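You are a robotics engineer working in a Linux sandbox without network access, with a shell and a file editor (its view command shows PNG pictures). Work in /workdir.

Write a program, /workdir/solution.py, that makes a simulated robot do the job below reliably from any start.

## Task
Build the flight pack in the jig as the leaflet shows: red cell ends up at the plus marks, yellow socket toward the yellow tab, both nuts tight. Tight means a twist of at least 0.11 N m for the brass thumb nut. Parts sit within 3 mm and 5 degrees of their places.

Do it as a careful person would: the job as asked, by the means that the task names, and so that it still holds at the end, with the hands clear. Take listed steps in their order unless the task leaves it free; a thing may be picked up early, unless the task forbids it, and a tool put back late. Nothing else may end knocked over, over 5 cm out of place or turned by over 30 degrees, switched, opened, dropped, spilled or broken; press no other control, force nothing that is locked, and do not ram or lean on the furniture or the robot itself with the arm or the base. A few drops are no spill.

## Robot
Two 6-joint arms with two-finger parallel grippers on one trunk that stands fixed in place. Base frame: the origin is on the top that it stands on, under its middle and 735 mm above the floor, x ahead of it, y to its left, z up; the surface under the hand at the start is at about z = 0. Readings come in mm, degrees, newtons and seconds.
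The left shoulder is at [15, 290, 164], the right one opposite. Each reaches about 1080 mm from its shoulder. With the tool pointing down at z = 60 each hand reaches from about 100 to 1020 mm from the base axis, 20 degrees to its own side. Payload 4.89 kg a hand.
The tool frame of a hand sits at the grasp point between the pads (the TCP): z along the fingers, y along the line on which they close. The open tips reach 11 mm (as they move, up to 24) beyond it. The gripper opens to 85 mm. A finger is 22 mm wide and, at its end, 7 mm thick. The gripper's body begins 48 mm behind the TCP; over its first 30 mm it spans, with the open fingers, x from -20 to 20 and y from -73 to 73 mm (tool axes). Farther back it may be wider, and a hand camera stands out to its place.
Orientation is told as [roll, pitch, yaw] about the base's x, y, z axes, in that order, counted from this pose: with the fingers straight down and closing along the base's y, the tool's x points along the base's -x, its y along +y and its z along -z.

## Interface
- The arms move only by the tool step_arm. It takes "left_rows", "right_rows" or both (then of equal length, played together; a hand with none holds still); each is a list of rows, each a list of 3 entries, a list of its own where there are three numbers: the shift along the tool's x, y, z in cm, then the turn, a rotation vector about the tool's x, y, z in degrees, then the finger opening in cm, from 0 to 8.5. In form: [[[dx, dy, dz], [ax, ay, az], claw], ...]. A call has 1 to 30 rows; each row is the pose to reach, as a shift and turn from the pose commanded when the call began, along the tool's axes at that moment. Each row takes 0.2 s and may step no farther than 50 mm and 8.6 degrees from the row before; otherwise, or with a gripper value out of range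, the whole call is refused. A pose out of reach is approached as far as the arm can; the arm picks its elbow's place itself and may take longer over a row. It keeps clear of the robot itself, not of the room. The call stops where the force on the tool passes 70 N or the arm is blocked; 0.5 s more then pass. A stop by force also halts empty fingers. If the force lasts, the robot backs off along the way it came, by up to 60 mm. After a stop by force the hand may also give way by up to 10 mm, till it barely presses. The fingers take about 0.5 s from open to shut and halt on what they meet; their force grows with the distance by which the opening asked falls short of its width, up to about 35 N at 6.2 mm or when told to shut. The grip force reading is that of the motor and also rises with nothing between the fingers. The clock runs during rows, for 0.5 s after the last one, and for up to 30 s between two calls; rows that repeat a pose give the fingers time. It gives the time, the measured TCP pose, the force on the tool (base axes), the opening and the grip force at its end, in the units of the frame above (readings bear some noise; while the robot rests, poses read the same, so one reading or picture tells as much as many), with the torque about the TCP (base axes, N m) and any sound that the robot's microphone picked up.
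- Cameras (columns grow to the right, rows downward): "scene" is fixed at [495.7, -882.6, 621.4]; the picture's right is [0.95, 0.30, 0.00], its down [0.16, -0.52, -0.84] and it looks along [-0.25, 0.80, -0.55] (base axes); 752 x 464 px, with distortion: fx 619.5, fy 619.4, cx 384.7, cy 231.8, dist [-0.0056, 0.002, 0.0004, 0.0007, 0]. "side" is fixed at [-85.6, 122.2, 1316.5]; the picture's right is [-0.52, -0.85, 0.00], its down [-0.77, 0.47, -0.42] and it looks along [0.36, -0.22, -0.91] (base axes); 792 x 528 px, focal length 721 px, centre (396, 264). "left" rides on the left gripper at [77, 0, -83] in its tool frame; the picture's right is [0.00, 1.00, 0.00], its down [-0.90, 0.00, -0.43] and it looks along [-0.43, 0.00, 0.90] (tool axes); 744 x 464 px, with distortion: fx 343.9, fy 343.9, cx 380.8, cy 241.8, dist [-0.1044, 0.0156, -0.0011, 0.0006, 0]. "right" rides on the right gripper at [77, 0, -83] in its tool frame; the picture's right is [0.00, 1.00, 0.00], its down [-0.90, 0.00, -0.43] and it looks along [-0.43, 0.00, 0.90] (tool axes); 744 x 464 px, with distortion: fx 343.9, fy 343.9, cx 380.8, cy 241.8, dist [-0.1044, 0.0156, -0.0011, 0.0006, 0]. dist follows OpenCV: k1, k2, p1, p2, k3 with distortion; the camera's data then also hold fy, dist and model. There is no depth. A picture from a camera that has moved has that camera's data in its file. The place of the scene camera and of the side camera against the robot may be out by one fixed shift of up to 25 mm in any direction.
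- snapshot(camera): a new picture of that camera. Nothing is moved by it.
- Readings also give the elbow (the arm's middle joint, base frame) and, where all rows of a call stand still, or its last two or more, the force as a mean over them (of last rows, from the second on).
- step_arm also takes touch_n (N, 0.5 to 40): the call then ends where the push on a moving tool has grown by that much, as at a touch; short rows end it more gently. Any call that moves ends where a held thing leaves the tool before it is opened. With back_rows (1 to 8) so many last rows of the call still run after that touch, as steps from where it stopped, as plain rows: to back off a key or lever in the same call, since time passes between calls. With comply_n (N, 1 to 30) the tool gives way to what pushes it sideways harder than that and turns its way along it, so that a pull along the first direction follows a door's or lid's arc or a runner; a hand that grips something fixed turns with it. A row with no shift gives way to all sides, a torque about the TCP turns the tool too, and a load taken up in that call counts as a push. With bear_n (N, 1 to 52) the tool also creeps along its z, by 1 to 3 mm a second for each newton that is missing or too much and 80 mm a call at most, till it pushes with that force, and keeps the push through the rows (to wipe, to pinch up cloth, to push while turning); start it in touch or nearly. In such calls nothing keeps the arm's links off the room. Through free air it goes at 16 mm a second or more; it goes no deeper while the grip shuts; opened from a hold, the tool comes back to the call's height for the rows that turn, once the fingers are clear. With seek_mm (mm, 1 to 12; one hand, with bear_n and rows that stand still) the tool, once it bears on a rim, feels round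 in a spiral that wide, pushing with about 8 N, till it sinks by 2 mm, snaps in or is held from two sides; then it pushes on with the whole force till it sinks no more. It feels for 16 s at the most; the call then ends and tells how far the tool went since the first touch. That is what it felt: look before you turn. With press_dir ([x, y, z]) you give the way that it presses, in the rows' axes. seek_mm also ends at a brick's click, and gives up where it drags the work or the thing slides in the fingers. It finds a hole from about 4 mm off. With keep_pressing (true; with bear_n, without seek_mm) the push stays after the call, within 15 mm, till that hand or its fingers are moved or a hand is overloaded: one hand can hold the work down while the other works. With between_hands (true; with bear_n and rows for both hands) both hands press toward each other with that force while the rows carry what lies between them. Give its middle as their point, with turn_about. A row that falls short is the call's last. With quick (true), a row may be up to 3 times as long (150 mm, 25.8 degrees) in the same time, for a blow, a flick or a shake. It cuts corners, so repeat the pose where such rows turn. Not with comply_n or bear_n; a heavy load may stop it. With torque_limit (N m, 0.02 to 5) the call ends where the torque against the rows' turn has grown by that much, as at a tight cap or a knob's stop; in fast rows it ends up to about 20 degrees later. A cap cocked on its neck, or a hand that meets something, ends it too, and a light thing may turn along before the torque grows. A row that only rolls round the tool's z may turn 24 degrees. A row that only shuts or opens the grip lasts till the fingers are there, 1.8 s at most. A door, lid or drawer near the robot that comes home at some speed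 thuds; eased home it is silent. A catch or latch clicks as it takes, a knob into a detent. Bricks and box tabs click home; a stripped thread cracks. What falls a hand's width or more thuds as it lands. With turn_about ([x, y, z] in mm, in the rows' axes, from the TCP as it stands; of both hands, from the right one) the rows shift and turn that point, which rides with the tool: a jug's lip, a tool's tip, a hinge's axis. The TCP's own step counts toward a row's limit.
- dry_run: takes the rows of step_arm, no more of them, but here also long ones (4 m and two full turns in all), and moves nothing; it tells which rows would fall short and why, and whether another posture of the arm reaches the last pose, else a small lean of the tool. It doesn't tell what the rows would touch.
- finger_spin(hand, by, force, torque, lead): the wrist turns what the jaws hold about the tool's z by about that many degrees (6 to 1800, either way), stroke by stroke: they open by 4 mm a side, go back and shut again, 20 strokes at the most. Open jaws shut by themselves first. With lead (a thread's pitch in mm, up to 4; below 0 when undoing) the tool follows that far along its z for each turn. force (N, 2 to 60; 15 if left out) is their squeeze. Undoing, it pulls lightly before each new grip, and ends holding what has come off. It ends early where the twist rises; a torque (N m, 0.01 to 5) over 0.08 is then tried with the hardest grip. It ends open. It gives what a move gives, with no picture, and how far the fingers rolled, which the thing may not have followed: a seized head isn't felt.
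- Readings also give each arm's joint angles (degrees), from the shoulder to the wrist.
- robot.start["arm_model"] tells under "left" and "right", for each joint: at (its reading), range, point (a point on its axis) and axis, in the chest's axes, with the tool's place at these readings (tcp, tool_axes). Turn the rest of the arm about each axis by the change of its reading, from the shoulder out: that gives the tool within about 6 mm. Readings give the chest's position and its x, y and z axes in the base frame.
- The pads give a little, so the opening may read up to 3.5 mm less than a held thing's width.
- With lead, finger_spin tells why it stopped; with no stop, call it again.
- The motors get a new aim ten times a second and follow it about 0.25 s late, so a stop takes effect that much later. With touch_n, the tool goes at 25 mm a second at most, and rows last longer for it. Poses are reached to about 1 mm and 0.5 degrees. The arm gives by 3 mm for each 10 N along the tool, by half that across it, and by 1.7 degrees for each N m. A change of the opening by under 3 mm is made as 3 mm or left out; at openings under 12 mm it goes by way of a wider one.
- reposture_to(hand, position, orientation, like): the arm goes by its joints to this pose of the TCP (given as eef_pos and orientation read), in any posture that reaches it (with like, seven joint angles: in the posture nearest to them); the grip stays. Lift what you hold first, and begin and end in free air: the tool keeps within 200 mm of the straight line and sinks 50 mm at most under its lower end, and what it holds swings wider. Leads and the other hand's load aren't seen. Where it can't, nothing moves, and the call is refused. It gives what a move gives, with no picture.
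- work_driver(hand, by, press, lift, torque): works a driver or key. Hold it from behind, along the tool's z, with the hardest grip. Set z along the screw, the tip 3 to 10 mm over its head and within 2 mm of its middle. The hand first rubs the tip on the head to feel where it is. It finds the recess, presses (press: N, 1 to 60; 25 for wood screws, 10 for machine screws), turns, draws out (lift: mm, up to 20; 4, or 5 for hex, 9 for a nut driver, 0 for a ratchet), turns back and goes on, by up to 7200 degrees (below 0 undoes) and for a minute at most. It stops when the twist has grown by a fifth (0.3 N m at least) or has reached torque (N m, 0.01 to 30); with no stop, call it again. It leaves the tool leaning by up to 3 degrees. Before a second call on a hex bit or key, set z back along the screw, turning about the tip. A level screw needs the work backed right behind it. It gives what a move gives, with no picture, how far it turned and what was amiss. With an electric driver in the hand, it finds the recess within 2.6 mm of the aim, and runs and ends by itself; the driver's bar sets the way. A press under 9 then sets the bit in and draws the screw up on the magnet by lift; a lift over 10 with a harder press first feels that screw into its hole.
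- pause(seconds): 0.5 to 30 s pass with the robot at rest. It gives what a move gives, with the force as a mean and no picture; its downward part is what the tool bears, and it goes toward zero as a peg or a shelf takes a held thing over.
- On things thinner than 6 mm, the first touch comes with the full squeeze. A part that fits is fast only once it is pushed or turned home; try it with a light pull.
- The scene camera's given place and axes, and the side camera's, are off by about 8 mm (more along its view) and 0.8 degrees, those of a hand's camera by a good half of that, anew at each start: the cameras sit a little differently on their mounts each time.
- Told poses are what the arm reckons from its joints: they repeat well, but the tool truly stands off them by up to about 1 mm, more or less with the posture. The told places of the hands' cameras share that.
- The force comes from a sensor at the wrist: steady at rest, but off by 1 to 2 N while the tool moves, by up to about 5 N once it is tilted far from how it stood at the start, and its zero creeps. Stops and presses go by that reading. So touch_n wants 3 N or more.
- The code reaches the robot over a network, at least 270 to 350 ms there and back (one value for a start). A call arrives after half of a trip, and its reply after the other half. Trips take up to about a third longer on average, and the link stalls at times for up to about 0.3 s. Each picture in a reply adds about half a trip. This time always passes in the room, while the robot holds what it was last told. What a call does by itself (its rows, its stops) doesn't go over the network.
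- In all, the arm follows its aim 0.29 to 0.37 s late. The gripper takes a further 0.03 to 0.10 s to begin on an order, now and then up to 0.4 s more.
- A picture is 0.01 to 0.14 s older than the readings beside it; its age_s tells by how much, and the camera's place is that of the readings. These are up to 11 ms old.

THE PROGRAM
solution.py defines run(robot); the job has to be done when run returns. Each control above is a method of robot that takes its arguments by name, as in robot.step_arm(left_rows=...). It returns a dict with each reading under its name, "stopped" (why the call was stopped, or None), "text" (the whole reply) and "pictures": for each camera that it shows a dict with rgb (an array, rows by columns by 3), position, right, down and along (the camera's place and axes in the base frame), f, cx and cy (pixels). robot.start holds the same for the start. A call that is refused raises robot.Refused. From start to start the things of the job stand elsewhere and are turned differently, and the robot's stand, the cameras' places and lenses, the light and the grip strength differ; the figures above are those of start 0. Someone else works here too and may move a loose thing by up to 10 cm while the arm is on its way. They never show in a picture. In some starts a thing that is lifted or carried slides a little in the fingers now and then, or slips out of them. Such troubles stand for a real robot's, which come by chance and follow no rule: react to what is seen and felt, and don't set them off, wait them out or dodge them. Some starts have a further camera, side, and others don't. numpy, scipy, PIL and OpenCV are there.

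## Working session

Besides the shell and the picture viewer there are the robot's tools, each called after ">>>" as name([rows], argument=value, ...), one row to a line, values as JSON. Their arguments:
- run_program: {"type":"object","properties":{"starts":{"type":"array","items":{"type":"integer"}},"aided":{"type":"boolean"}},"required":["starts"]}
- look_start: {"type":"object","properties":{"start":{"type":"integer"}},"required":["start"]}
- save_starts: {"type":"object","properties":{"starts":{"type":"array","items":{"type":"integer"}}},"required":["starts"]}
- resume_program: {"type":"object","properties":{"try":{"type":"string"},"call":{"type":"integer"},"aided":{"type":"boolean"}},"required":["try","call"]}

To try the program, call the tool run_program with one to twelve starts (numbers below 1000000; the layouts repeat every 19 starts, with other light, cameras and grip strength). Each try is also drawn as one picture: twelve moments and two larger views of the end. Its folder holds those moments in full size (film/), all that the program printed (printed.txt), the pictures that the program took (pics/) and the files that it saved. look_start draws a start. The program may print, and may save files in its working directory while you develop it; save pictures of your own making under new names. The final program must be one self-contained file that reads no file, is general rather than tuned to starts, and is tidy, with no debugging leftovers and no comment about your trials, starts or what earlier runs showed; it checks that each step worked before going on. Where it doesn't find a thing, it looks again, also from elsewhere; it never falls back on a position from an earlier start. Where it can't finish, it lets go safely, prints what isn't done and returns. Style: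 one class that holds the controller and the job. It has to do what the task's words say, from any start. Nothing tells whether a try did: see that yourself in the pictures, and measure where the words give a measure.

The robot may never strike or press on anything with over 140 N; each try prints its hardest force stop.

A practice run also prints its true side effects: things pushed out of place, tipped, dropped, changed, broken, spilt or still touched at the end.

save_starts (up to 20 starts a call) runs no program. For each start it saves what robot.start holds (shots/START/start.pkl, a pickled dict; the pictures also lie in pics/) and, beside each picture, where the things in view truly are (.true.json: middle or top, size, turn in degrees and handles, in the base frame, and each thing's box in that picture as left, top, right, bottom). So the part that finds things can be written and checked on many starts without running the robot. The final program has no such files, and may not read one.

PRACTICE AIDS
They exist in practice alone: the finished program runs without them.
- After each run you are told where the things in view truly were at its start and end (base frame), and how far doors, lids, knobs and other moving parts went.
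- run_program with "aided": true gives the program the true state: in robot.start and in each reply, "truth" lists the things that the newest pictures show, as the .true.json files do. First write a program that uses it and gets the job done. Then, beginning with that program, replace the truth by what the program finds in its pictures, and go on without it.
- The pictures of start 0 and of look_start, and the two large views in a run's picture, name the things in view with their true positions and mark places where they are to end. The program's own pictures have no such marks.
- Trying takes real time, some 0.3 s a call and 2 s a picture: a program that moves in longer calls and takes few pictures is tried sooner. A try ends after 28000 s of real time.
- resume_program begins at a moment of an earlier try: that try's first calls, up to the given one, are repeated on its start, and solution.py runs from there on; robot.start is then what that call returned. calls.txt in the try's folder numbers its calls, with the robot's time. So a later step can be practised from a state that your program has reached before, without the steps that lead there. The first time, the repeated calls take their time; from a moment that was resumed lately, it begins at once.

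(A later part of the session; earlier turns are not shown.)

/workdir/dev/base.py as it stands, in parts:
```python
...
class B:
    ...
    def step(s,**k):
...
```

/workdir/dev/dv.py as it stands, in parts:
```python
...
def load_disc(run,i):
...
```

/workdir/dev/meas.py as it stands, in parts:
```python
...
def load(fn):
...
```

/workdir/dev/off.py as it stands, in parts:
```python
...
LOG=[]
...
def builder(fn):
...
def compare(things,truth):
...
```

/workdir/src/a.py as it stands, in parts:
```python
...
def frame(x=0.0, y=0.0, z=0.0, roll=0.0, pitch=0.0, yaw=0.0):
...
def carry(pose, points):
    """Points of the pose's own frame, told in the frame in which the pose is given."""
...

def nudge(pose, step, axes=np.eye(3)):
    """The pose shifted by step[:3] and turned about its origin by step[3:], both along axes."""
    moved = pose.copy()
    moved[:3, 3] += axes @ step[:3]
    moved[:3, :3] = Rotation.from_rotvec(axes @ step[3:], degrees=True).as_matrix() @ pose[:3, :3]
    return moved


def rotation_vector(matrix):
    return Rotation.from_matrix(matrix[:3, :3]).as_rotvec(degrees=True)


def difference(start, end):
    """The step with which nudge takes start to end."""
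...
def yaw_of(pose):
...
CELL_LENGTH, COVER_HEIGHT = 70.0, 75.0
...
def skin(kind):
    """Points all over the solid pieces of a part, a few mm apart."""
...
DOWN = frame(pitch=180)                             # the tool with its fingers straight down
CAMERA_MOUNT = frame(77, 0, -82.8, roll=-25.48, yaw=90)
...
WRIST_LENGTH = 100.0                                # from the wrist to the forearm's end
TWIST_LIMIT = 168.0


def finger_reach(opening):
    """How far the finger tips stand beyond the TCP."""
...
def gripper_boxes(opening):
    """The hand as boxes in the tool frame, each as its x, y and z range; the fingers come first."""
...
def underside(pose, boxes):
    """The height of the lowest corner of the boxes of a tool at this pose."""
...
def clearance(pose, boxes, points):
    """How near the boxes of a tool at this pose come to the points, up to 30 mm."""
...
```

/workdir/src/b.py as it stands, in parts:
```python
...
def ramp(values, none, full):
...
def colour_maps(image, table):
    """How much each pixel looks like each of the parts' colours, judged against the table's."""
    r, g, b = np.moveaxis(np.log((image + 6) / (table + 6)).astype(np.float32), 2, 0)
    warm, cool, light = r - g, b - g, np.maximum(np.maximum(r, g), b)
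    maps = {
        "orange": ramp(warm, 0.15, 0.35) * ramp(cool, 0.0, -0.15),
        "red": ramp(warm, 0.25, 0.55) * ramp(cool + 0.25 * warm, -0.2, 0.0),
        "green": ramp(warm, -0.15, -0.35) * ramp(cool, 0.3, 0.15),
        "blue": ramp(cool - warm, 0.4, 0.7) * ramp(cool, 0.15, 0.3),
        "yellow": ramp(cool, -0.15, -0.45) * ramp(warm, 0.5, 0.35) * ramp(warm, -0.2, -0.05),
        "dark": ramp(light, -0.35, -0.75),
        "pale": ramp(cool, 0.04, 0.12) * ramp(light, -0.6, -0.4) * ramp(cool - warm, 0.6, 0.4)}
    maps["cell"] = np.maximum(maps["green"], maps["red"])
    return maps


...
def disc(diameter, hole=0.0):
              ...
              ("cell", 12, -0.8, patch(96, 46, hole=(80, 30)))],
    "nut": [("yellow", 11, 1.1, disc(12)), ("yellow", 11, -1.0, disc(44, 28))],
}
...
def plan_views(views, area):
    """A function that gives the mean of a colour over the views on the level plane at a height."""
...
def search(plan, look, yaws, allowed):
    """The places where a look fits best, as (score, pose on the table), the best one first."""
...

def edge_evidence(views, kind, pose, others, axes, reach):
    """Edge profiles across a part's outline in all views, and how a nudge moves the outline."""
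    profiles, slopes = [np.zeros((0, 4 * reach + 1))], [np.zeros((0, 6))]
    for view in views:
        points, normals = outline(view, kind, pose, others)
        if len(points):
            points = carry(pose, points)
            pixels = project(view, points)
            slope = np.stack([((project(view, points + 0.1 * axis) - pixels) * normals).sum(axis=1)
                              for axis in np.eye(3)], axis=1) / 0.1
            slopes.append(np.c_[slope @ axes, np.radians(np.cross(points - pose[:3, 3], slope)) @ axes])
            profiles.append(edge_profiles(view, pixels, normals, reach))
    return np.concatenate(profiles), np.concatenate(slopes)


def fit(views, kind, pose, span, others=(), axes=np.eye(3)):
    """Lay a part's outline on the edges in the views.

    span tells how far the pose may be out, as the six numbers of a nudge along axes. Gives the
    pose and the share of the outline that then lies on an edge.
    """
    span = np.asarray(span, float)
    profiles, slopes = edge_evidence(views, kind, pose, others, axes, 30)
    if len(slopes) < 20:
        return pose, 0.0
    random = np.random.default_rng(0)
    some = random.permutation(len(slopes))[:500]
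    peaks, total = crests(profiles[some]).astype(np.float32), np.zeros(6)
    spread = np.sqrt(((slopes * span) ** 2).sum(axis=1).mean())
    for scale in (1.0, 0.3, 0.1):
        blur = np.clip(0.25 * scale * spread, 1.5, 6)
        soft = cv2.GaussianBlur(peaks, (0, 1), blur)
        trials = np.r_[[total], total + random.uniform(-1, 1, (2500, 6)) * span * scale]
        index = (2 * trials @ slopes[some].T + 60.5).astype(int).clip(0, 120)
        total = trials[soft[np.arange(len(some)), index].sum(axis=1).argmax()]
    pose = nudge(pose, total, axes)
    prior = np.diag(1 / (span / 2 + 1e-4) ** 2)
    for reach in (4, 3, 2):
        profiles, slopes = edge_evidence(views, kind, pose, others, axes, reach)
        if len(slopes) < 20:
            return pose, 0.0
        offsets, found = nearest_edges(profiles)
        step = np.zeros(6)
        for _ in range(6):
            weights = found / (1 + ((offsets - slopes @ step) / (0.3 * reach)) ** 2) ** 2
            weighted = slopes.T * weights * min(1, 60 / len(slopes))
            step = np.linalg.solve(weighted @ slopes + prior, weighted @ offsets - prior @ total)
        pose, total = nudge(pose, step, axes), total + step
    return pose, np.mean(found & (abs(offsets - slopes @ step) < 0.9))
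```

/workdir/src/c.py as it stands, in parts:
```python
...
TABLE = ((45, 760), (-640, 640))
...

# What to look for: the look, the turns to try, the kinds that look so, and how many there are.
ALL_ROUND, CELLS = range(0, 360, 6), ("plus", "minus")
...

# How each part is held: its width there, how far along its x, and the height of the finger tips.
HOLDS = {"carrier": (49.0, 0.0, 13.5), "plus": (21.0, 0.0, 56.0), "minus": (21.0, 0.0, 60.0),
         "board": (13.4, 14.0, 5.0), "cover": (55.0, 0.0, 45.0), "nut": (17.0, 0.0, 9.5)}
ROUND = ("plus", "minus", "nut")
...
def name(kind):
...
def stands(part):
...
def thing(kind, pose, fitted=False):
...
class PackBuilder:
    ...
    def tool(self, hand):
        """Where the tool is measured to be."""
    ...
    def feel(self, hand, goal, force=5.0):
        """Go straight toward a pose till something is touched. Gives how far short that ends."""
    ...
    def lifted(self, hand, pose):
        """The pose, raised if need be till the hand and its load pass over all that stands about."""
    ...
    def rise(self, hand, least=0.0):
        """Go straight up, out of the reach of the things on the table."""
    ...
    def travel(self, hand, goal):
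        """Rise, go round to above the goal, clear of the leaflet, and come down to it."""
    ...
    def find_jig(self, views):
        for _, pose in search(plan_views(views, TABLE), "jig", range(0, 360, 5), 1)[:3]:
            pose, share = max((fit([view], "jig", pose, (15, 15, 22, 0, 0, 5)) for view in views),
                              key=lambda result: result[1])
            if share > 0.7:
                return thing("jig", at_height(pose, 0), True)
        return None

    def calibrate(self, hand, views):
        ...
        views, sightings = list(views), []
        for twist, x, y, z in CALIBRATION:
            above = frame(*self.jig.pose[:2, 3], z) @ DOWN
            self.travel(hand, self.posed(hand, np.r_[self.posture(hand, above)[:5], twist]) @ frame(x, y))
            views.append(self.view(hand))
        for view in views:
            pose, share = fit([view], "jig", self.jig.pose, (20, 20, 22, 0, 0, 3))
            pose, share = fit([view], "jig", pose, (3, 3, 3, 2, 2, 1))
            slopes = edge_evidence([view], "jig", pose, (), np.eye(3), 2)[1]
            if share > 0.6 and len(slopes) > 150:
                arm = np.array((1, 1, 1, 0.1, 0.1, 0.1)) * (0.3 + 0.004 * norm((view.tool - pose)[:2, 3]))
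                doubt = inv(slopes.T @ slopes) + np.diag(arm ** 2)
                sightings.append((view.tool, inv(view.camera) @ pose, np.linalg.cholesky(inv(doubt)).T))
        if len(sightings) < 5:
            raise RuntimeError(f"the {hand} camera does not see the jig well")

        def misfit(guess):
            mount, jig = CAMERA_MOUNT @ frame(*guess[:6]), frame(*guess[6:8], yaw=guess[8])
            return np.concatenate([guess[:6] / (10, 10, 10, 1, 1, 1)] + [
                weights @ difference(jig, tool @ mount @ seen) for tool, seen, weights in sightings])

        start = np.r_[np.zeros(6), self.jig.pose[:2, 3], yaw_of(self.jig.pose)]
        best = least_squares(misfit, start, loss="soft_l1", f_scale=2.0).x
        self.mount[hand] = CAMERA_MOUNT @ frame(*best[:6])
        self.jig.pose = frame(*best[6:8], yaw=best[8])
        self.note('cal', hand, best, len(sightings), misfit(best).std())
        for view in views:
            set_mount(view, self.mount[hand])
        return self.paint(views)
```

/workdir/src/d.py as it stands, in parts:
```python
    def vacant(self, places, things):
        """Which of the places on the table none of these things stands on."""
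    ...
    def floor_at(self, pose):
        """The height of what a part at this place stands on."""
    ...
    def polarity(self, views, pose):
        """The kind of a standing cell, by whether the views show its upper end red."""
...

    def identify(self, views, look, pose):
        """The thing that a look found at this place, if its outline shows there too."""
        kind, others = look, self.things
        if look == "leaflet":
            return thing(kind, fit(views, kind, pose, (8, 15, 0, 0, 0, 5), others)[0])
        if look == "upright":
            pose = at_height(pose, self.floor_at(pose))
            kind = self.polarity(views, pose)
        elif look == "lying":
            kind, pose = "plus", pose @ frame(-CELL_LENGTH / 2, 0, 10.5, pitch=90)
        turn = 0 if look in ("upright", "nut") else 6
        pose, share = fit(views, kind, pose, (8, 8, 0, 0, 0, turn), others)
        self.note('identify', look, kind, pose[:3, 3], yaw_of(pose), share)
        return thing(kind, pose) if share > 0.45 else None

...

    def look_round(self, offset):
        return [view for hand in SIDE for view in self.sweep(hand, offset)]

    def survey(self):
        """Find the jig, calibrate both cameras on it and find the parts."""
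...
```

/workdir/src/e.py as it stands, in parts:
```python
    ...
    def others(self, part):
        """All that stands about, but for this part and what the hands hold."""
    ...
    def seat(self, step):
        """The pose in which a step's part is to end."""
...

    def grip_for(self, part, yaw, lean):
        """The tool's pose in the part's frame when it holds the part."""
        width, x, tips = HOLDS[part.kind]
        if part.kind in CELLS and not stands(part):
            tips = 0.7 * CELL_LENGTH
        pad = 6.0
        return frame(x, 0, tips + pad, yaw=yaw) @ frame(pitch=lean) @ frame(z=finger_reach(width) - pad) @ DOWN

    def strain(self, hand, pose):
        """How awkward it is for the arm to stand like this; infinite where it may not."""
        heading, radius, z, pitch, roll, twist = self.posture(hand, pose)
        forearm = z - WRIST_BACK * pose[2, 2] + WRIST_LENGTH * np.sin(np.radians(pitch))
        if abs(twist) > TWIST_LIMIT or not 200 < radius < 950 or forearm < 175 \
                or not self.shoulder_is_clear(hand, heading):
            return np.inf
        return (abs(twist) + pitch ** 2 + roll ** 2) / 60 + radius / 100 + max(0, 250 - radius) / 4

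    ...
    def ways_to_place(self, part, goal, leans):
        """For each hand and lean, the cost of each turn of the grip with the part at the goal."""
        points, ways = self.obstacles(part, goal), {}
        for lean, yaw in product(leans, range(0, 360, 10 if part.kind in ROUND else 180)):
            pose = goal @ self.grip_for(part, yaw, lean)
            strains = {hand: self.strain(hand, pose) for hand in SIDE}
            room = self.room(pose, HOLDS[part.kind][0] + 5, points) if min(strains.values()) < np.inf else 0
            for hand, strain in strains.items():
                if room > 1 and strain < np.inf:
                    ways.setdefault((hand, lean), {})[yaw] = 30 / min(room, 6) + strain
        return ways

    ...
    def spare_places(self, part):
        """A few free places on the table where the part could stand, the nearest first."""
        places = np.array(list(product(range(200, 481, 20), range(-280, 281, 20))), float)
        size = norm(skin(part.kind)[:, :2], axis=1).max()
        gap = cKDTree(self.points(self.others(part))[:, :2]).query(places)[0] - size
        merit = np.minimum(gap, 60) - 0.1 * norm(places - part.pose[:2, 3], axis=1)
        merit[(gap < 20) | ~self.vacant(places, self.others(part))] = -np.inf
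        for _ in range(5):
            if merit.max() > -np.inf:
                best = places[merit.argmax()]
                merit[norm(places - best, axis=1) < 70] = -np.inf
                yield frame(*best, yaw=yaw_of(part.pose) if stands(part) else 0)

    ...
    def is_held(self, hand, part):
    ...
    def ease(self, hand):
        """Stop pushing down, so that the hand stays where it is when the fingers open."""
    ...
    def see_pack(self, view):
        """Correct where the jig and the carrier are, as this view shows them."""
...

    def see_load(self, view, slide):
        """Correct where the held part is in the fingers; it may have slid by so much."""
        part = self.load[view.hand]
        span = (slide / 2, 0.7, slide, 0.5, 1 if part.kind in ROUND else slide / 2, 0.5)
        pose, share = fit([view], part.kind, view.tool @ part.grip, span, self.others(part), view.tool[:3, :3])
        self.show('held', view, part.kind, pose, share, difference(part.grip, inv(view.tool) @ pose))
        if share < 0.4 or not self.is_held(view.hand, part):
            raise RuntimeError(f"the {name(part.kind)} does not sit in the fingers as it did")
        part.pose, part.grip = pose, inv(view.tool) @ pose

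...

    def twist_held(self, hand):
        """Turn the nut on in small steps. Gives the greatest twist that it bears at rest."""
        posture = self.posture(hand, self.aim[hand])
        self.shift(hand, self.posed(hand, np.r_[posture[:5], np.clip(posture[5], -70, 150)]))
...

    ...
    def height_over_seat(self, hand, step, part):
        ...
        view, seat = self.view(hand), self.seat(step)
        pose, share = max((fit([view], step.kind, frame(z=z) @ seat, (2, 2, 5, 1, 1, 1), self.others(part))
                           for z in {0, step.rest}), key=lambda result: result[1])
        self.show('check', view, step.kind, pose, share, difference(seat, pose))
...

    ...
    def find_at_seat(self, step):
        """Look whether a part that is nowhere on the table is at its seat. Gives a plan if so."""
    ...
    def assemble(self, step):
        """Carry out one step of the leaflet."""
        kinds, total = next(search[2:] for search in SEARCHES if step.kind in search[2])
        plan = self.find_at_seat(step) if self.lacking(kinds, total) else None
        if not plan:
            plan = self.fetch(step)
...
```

```bash
cd /workdir && cat > dev/ed.py <<'E'
def sub(fn,*pairs):
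    s=open('/workdir/src/'+fn).read()
    for a,b in zip(pairs[::2],pairs[1::2]):
        assert s.count(a)==1,(s.count(a),a)
        s=s.replace(a,b)
    open('/workdir/src/'+fn,'w').write(s)
def between(fn,a,b,new):
    s=open('/workdir/src/'+fn).read(); i=s.index(a); j=s.index(b,i+1)
    open('/workdir/src/'+fn,'w').write(s[:i]+new+s[j:])
E
python3 - <<'E'
import sys;sys.path.insert(0,'/workdir/dev')
from ed import *
between('a.py','def nudge(','def rotation_vector','''def nudge(pose, step, hinge=None):
    """The pose shifted by step[:3] and turned by step[3:], along and about the axes of the hinge.

    Without a hinge these are the base's axes, through the pose's origin.
    """
    hinge = frame(*pose[:3, 3]) if hinge is None else hinge
    move = frame(*step[:3])
    move[:3, :3] = Rotation.from_rotvec(step[3:], degrees=True).as_matrix()
    return hinge @ move @ inv(hinge) @ pose


''')
sub('b.py','def edge_evidence(views, kind, pose, others, axes, reach):','def edge_evidence(views, kind, pose, others, hinge, reach):',
'''            slopes.append(np.c_[slope @ axes, np.radians(np.cross(points - pose[:3, 3], slope)) @ axes])
''','''            slope = slope @ hinge[:3, :3]
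            slopes.append(np.c_[slope, np.radians(np.cross(carry(inv(hinge), points), slope))])
''','def fit(views, kind, pose, span, others=(), axes=np.eye(3)):','def fit(views, kind, pose, span, others=(), hinge=None):',
'six numbers of a nudge along axes. Gives the\n    pose and','six numbers of a nudge about the hinge. Gives\n    the pose and',
'''    span = np.asarray(span, float)
    profiles, slopes = edge_evidence(views, kind, pose, others, axes, 30)''','''    span, hinge = np.asarray(span, float), frame(*pose[:3, 3]) if hinge is None else hinge
    profiles, slopes = edge_evidence(views, kind, pose, others, hinge, 30)''',
'pose = nudge(pose, total, axes)','pose = nudge(pose, total, hinge)',
'edge_evidence(views, kind, pose, others, axes, reach)\n        if','edge_evidence(views, kind, pose, others, hinge, reach)\n        if',
'nudge(pose, step, axes), total','nudge(pose, step, hinge), total',
'''    maps["cell"] = np.maximum(maps["green"], maps["red"])
''','''    maps["cell"] = np.maximum(maps["green"], maps["red"])
    maps["brass"] = np.maximum(maps["yellow"], ramp(np.minimum(r, g), 0.12, 0.3))
''','''"nut": [("yellow", 11, 1.1, disc(12)), ("yellow", 11, -1.0, disc(44, 28))],''','''"nut": [("brass", 14, 0.7, disc(14, 6)), ("yellow", 11, 0.4, disc(12)), ("brass", 11, -1.0, disc(44, 28))],''')
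open('/workdir/src/b.py','a').write('''

def best(fits):
    """Of several fits the one with the greatest share."""
    return max(fits, key=lambda result: result[1])
''')
sub('c.py','edge_evidence([view], "jig", pose, (), np.eye(3), 2)','edge_evidence([view], "jig", pose, (), frame(*pose[:3, 3]), 2)',
'''max((fit([view], "jig", pose, (15, 15, 22, 0, 0, 5)) for view in views),
                              key=lambda result: result[1])''','''best(fit([view], "jig", pose, (15, 15, 22, 0, 0, 5)) for view in views)''',
'''        best = least_squares(misfit, start, loss="soft_l1", f_scale=2.0).x
        self.mount[hand] = CAMERA_MOUNT @ frame(*best[:6])
        self.jig.pose = frame(*best[6:8], yaw=best[8])
        self.note('cal', hand, best, len(sightings), misfit(best).std())
''','''        found = least_squares(misfit, start, loss="soft_l1", f_scale=2.0).x
        self.mount[hand] = CAMERA_MOUNT @ frame(*found[:6])
        self.jig.pose = frame(*found[6:8], yaw=found[8])
        self.note('cal', hand, found, len(sightings), misfit(found).std())
''')
between('c.py','# What to look for','# How each part','''# What to look for: the kinds, how many there are of them, and their looks with the turns to try.
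ALL_ROUND, CELLS = range(0, 360, 6), ("plus", "minus")
SEARCHES = [(("leaflet",), 1, {"leaflet": range(-42, 43, 3)}), (("stand",), 1, {"stand": range(0, 180, 6)}),
            (("carrier",), 1, {"carrier": ALL_ROUND}), (("cover",), 1, {"cover": ALL_ROUND}),
            (("board",), 1, {"board": ALL_ROUND}), (CELLS, 6, {"upright": [0], "lying": ALL_ROUND}),
            (("nut",), 2, {"nut": [0]})]

''')
between('d.py','    def identify(','    def look_round','''    def identify(self, views, look, place):
        """The thing that a look found at this place, and the share of its outline that shows."""
        kind, rest, turn = look, frame(), 0 if look in ("upright", "nut") else 6
        if look == "leaflet":
            return thing(kind, fit(views, kind, place, (8, 15, 0, 0, 0, 5), self.things)[0]), 1.0
        if look == "upright":
            rest = frame(z=self.floor_at(place))
            kind = self.polarity(views, place @ rest)
        elif look == "lying":
            kind, rest = "plus", frame(-CELL_LENGTH / 2, 0, 10.5, pitch=90)
        pose, share = best(fit(views, kind, place @ frame(yaw=yaw) @ rest, (8, 8, 0, 0, 0, turn), self.things,
                               frame(*place[:3, 3])) for yaw in {-1.5 * turn, 0, 1.5 * turn})
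        self.note('identify', look, kind, pose[:3, 3], yaw_of(pose), share)
        return thing(kind, pose), share

    def lacking(self, kind):
        """Whether fewer things like this are known than there are."""
        kinds, total, _ = next(entry for entry in SEARCHES if kind in entry[0])
        return sum(one.kind in kinds for one in self.things) < total

    def discover(self, views):
        """Find all that is not yet part of the pack. Tells whether nothing is lacking."""
        self.things = [one for one in self.things if one.fitted]
        plan = plan_views(views, TABLE)
        for kinds, total, looks in SEARCHES:
            under = "stand" if kinds == CELLS else None
            free = self.vacant(plan.places, [one for one in self.things if one.kind != under])
            places = [(score, look, place) for look, yaws in looks.items() if self.lacking(kinds[0])
                      for score, place in search(plan, look, yaws, free)]
            places = sorted(places, key=lambda entry: -entry[0])[:2 * total + 1]
            self.note('score', [(look, round(float(score), 2)) for score, look, _ in places])
            candidates = [self.identify(views, look, place) for _, look, place in places]
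            for found, share in sorted(candidates, key=lambda entry: -entry[1]):
                middle = carry(found.pose, skin(found.kind)).mean(axis=0)[None, :2]
                if share > 0.5 and self.lacking(found.kind) \\
                        and self.vacant(middle, [one for one in self.things if one.kind != under])[0]:
                    self.things.append(found)
        self.note('discovered', views)
        return not any(self.lacking(kinds[0]) for kinds, _, _ in SEARCHES)

''')
between('e.py','    def grip_for(','    def strain','''    def grip_for(self, part, yaw, lean):
        """The tool's pose in the part's frame when it holds the part."""
        width, x, tips = HOLDS[part.kind]
        if part.kind in CELLS and not stands(part):
            tips = 0.6 * CELL_LENGTH
        past_stud = 38 * np.sign(lean) if part.kind == "carrier" and abs(lean) > 15 else 0
        pads = frame(x, yaw=yaw) @ frame(past_stud, pitch=lean)
        grip = pads @ frame(z=finger_reach(width) - PAD_DEPTH) @ DOWN
        return frame(z=tips - underside(grip, gripper_boxes(width)[:1])) @ grip

''')
sub('a.py','TWIST_LIMIT = 168.0\n','TWIST_LIMIT = 168.0\nPAD_DEPTH = 6.0                                     # parts are held this far from the finger tips\n')
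sub('e.py','''        for lean, yaw in product(leans, range(0, 360, 10 if part.kind in ROUND else 180)):
            pose = goal @ self.grip_for(part, yaw, lean)
''','''        leans = [lean for lean in leans if clearance(
            self.grip_for(part, 0, lean), gripper_boxes(HOLDS[part.kind][0] + 8), skin(part.kind)) > 2]
        for lean, yaw in product(leans, range(0, 360, 15 if part.kind in ROUND else 180)):
            pose = goal @ self.grip_for(part, yaw, lean)
''',
'''                best = places[merit.argmax()]
                merit[norm(places - best, axis=1) < 70] = -np.inf
                yield frame(*best, yaw''','''                place = places[merit.argmax()]
                merit[norm(places - place, axis=1) < 70] = -np.inf
                yield frame(*place, yaw''',
'''        kinds, total = next(search[2:] for search in SEARCHES if step.kind in search[2])
        plan = self.find_at_seat(step) if self.lacking(kinds, total) else None
''','''        plan = self.find_at_seat(step) if self.lacking(step.kind) else None
''','''max((fit([view], step.kind, frame(z=z) @ seat, (2, 2, 5, 1, 1, 1), self.others(part))
                           for z in {0, step.rest}), key=lambda result: result[1])''','''best(fit([view], step.kind, frame(z=z) @ seat, (2, 2, 5, 1, 1, 1), self.others(part))
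                           for z in {0, step.rest})''')
between('e.py','    def see_load(','    def twist_held','''    def see_load(self, hand):
        """Where the held part is. It may have sagged or swung between the pads, or shifted anyhow."""
        view, part = self.view(hand), self.load[hand]
        hinge = frame(*carry(view.tool, (0, 0, finger_reach(view.opening) - PAD_DEPTH)),
                      yaw=np.degrees(np.arctan2(-view.tool[0, 1], view.tool[1, 1])))
        swing = 0.5 if part.kind == "nut" else 6
        sagged, shifted = (fit([view], part.kind, view.tool @ part.grip, span, self.others(part), hinge)
                           for span in ((0.2, 0.7, 10, 0.3, swing, 0.3), (8, 0.7, 10, 0.5, 10, 0.5)))
        pose, share = sagged if sagged[1] > shifted[1] - 0.12 else shifted
        self.show('held', view, part.kind, pose, share, difference(inv(hinge) @ view.tool @ part.grip, inv(hinge) @ pose))
        self.note('shares', float(sagged[1]), float(shifted[1]))
        if share < 0.4 or not self.is_held(hand, part):
            raise RuntimeError(f"the {name(part.kind)} does not sit in the fingers as it did")
        part.pose = pose
        return inv(view.tool) @ pose

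    def insert(self, plan, step):
        """Lower the held part onto its seat and push it home; aim anew if it catches."""
        hand, part = plan.hand, plan.part

        def goal(z, aside=(0, 0)):
            return frame(*aside, z) @ self.seat(step) @ plan.turn @ inv(part.grip)

        self.travel(hand, self.lifted(hand, goal(step.entry + 15)))
        for aside in ((0, 0), (0, 0), (1, 0), (-1, 0), (0, 1), (0, -1)):
            part.grip = self.see_load(hand)
            self.feel(hand, goal(step.entry + 10))
            part.pose = self.tool(hand) @ part.grip
            self.see_pack(self.view(hand))
            droop = (self.tool(hand) - self.aim[hand])[:2, :3] @ part.grip[:3, 3]
            self.feel(hand, goal(step.entry + 3, aside - droop))
            self.feel(hand, goal(step.rest - 3, aside - droop), 12)
            self.ease(hand)
            self.see_load(hand)
            self.note('off', difference(self.seat(step) @ plan.turn, part.pose))
            if (part.pose - self.seat(step))[2, 3] < step.rest + 2.5:
                return
            self.rise(hand, 15)
        raise RuntimeError(f"the {name(part.kind)} does not go in")

''')
E
cat > dev/t6.py <<'E'
exec(open('dev/dv.py').read())
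def trial(tag,b,V,T):
    t=time.process_time(); LOG.clear(); ok=b.discover(V)
    sh=[(l.split()[1],float(l.split()[-1])) for l in LOG if l.startswith('identify')]
    print(tag,len(V),ok,f'{time.process_time()-t:.0f}s',compare([x for x in b.things if not x.fitted],T),'|',' '.join(f'{k[0]}{s*100:.0f}' for k,s in sh),flush=True)
for a in sys.argv[1:]:
    if a.startswith('009'):
        b,V,T=builder(f'runs/{a.replace("_","_start")}/survey.pkl')
        trial(a,b,[v for v in V if abs(v.tool[2,3]-330)<5],T)
    else:
        r,i=a.split(':'); b,V,T=load_disc(r,int(i)); trial(a,b,V,[x for t in T if t for x in t])
E
sed -i 's/^PackBuilder.note=.*/PackBuilder.note=lambda s,*a: LOG.append(" ".join(str(round(float(x),2) if isinstance(x,float) else x) for x in a if not isinstance(x,list) or a[0]=="score"))/' dev/off.py
(python3 dev/t6.py 015_11:2 015_11:4 015_1:2 015_1:3 009_0 009_2 > v/o1.txt 2>&1 &  python3 dev/t6.py 009_12 009_14 009_15 009_17 009_18 015_11:0 > v/o2.txt 2>&1; wait); cat v/o1.txt v/o2.txt
```

```text
015_11:2 8 True 26s leaf:3/0 stan:1/-0 carr:1/-0 cove:1/-0 boar:1/1 plus:1 plus:2 minu:0 minu:0 plus:1 minu:1 nut:1 nut:0 | s68 c70 c21 c10 c91 c43 b85 b42 l91 l91 u78 u37 u74 u34 u45 u86 u37 u84 u33 l23 l29 n92 n87
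015_11:4 8 False 22s leaf:7/0 stan:1/-0 cove:1/-0 boar:1/0 plus:1 plus:1 minu:1 plus:1 minu:1 minu:0 nut:0 nut:0 | s69 c36 c17 c17 c93 c44 b75 l90 l92 u81 u81 u34 u90 u22 u80 l30 u37 u47 u44 n88 n50 n81
015_1:2 8 True 23s leaf:5/-0 stan:0/0 cove:0/-0 boar:1/-1 plus:1 plus:1 minu:1 minu:0 plus:1 minu:1 nut:0 nut:1 | s67 c77 c40 b84 l86 u75 u83 u21 u24 l35 u22 u78 u74 u77 l41 l17 n83 n86
015_1:3 8 True 8s leaf:2/-0 stan:1/0 nut:1 | s70 n90 n0
009_0 8 True 24s leaf:1/0 stan:0/-0 carr:1/-0 cove:1/-0 boar:1/1 plus:1 plus:1 plus:1 minu:1 minu:1 minu:1 nut:1 nut:1 | s66 c80 c22 c17 c93 c46 b91 u85 u82 u90 u73 u71 u72 n97 n95 n0
009_2 8 False 23s leaf:5/2 stand? carr:0/-0 cove:0/-0 boar:0/1 plus:1 minu:1 minu:1 minu:1 plus:1 nut:1 nut:1 | s71 c80 c30 c19 c93 c48 b91 b63 u35 u83 u97 u82 l40 u84 u91 l35 n93 n88
009_12 8 True 25s leaf:1/0 stand? carr:0/0 cove:1/0 boar:1/0 plus:1 plus:1 plus:1 minu:1 minu:0 minu:1 nut:1 nut:0 | s74 c82 c24 c22 c95 c50 b88 b56 l93 l96 u91 u81 u28 u22 u32 u74 u27 l32 u76 n90 n91
009_14 8 True 23s leaf:3/-0 stan:0/0 carr:0/-0 cove:1/-0 boar:0/-0 plus:1 plus:0 plus:0 minu:1 minu:1 minu:0 nut:1 nut:0 | s66 c77 c19 c19 c80 c38 b70 b50 u84 u82 u79 u75 u79 u90 l31 l20 u22 n75 n87
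009_15 8 True 25s leaf:2/-0 stan:0/0 carr:0/0 cove:0/-0 boar:0/1 plus:1 plus:1 plus:0 minu:0 minu:1 minu:1 nut:1 nut:1 | s65 c83 c22 c18 c83 c41 b87 u91 u89 u82 u74 u74 u72 u28 l26 l36 l24 n81 n85
009_17 8 True 26s leaf:6/-0 stan:0/-0 carr:0/-0 cove:1/-0 boar:0/0 plus:0 plus:1 plus:1 minu:1 minu:0 minu:0 nut:0 nut:1 | s69 c79 c20 c18 c92 c46 b90 l81 u90 u83 u71 u35 u68 u27 u25 u65 n95 n90
009_18 8 True 27s leaf:3/-0 stand? carr:1/0 cove:1/0 boar:0/-0 plus:0 plus:1 plus:1 minu:0 minu:1 minu:0 nut:0 nut:0 | s62 c71 c21 c20 c78 c41 b83 b59 u81 u83 u83 u69 u66 u67 l22 l23 l19 n87 n79
015_11:0 18 True 39s leaf:5/0 stan:1/-0 carr:1/2 cove:1/-0 boar:1/-0 plus:1 plus:1 plus:0 minu:0 minu:1 minu:0 nut:1 nut:0 | s65 c55 c23 c21 c77 c37 b70 l90 l86 u84 u76 u72 u74 u29 u31 l27 u25 n84 n82
```

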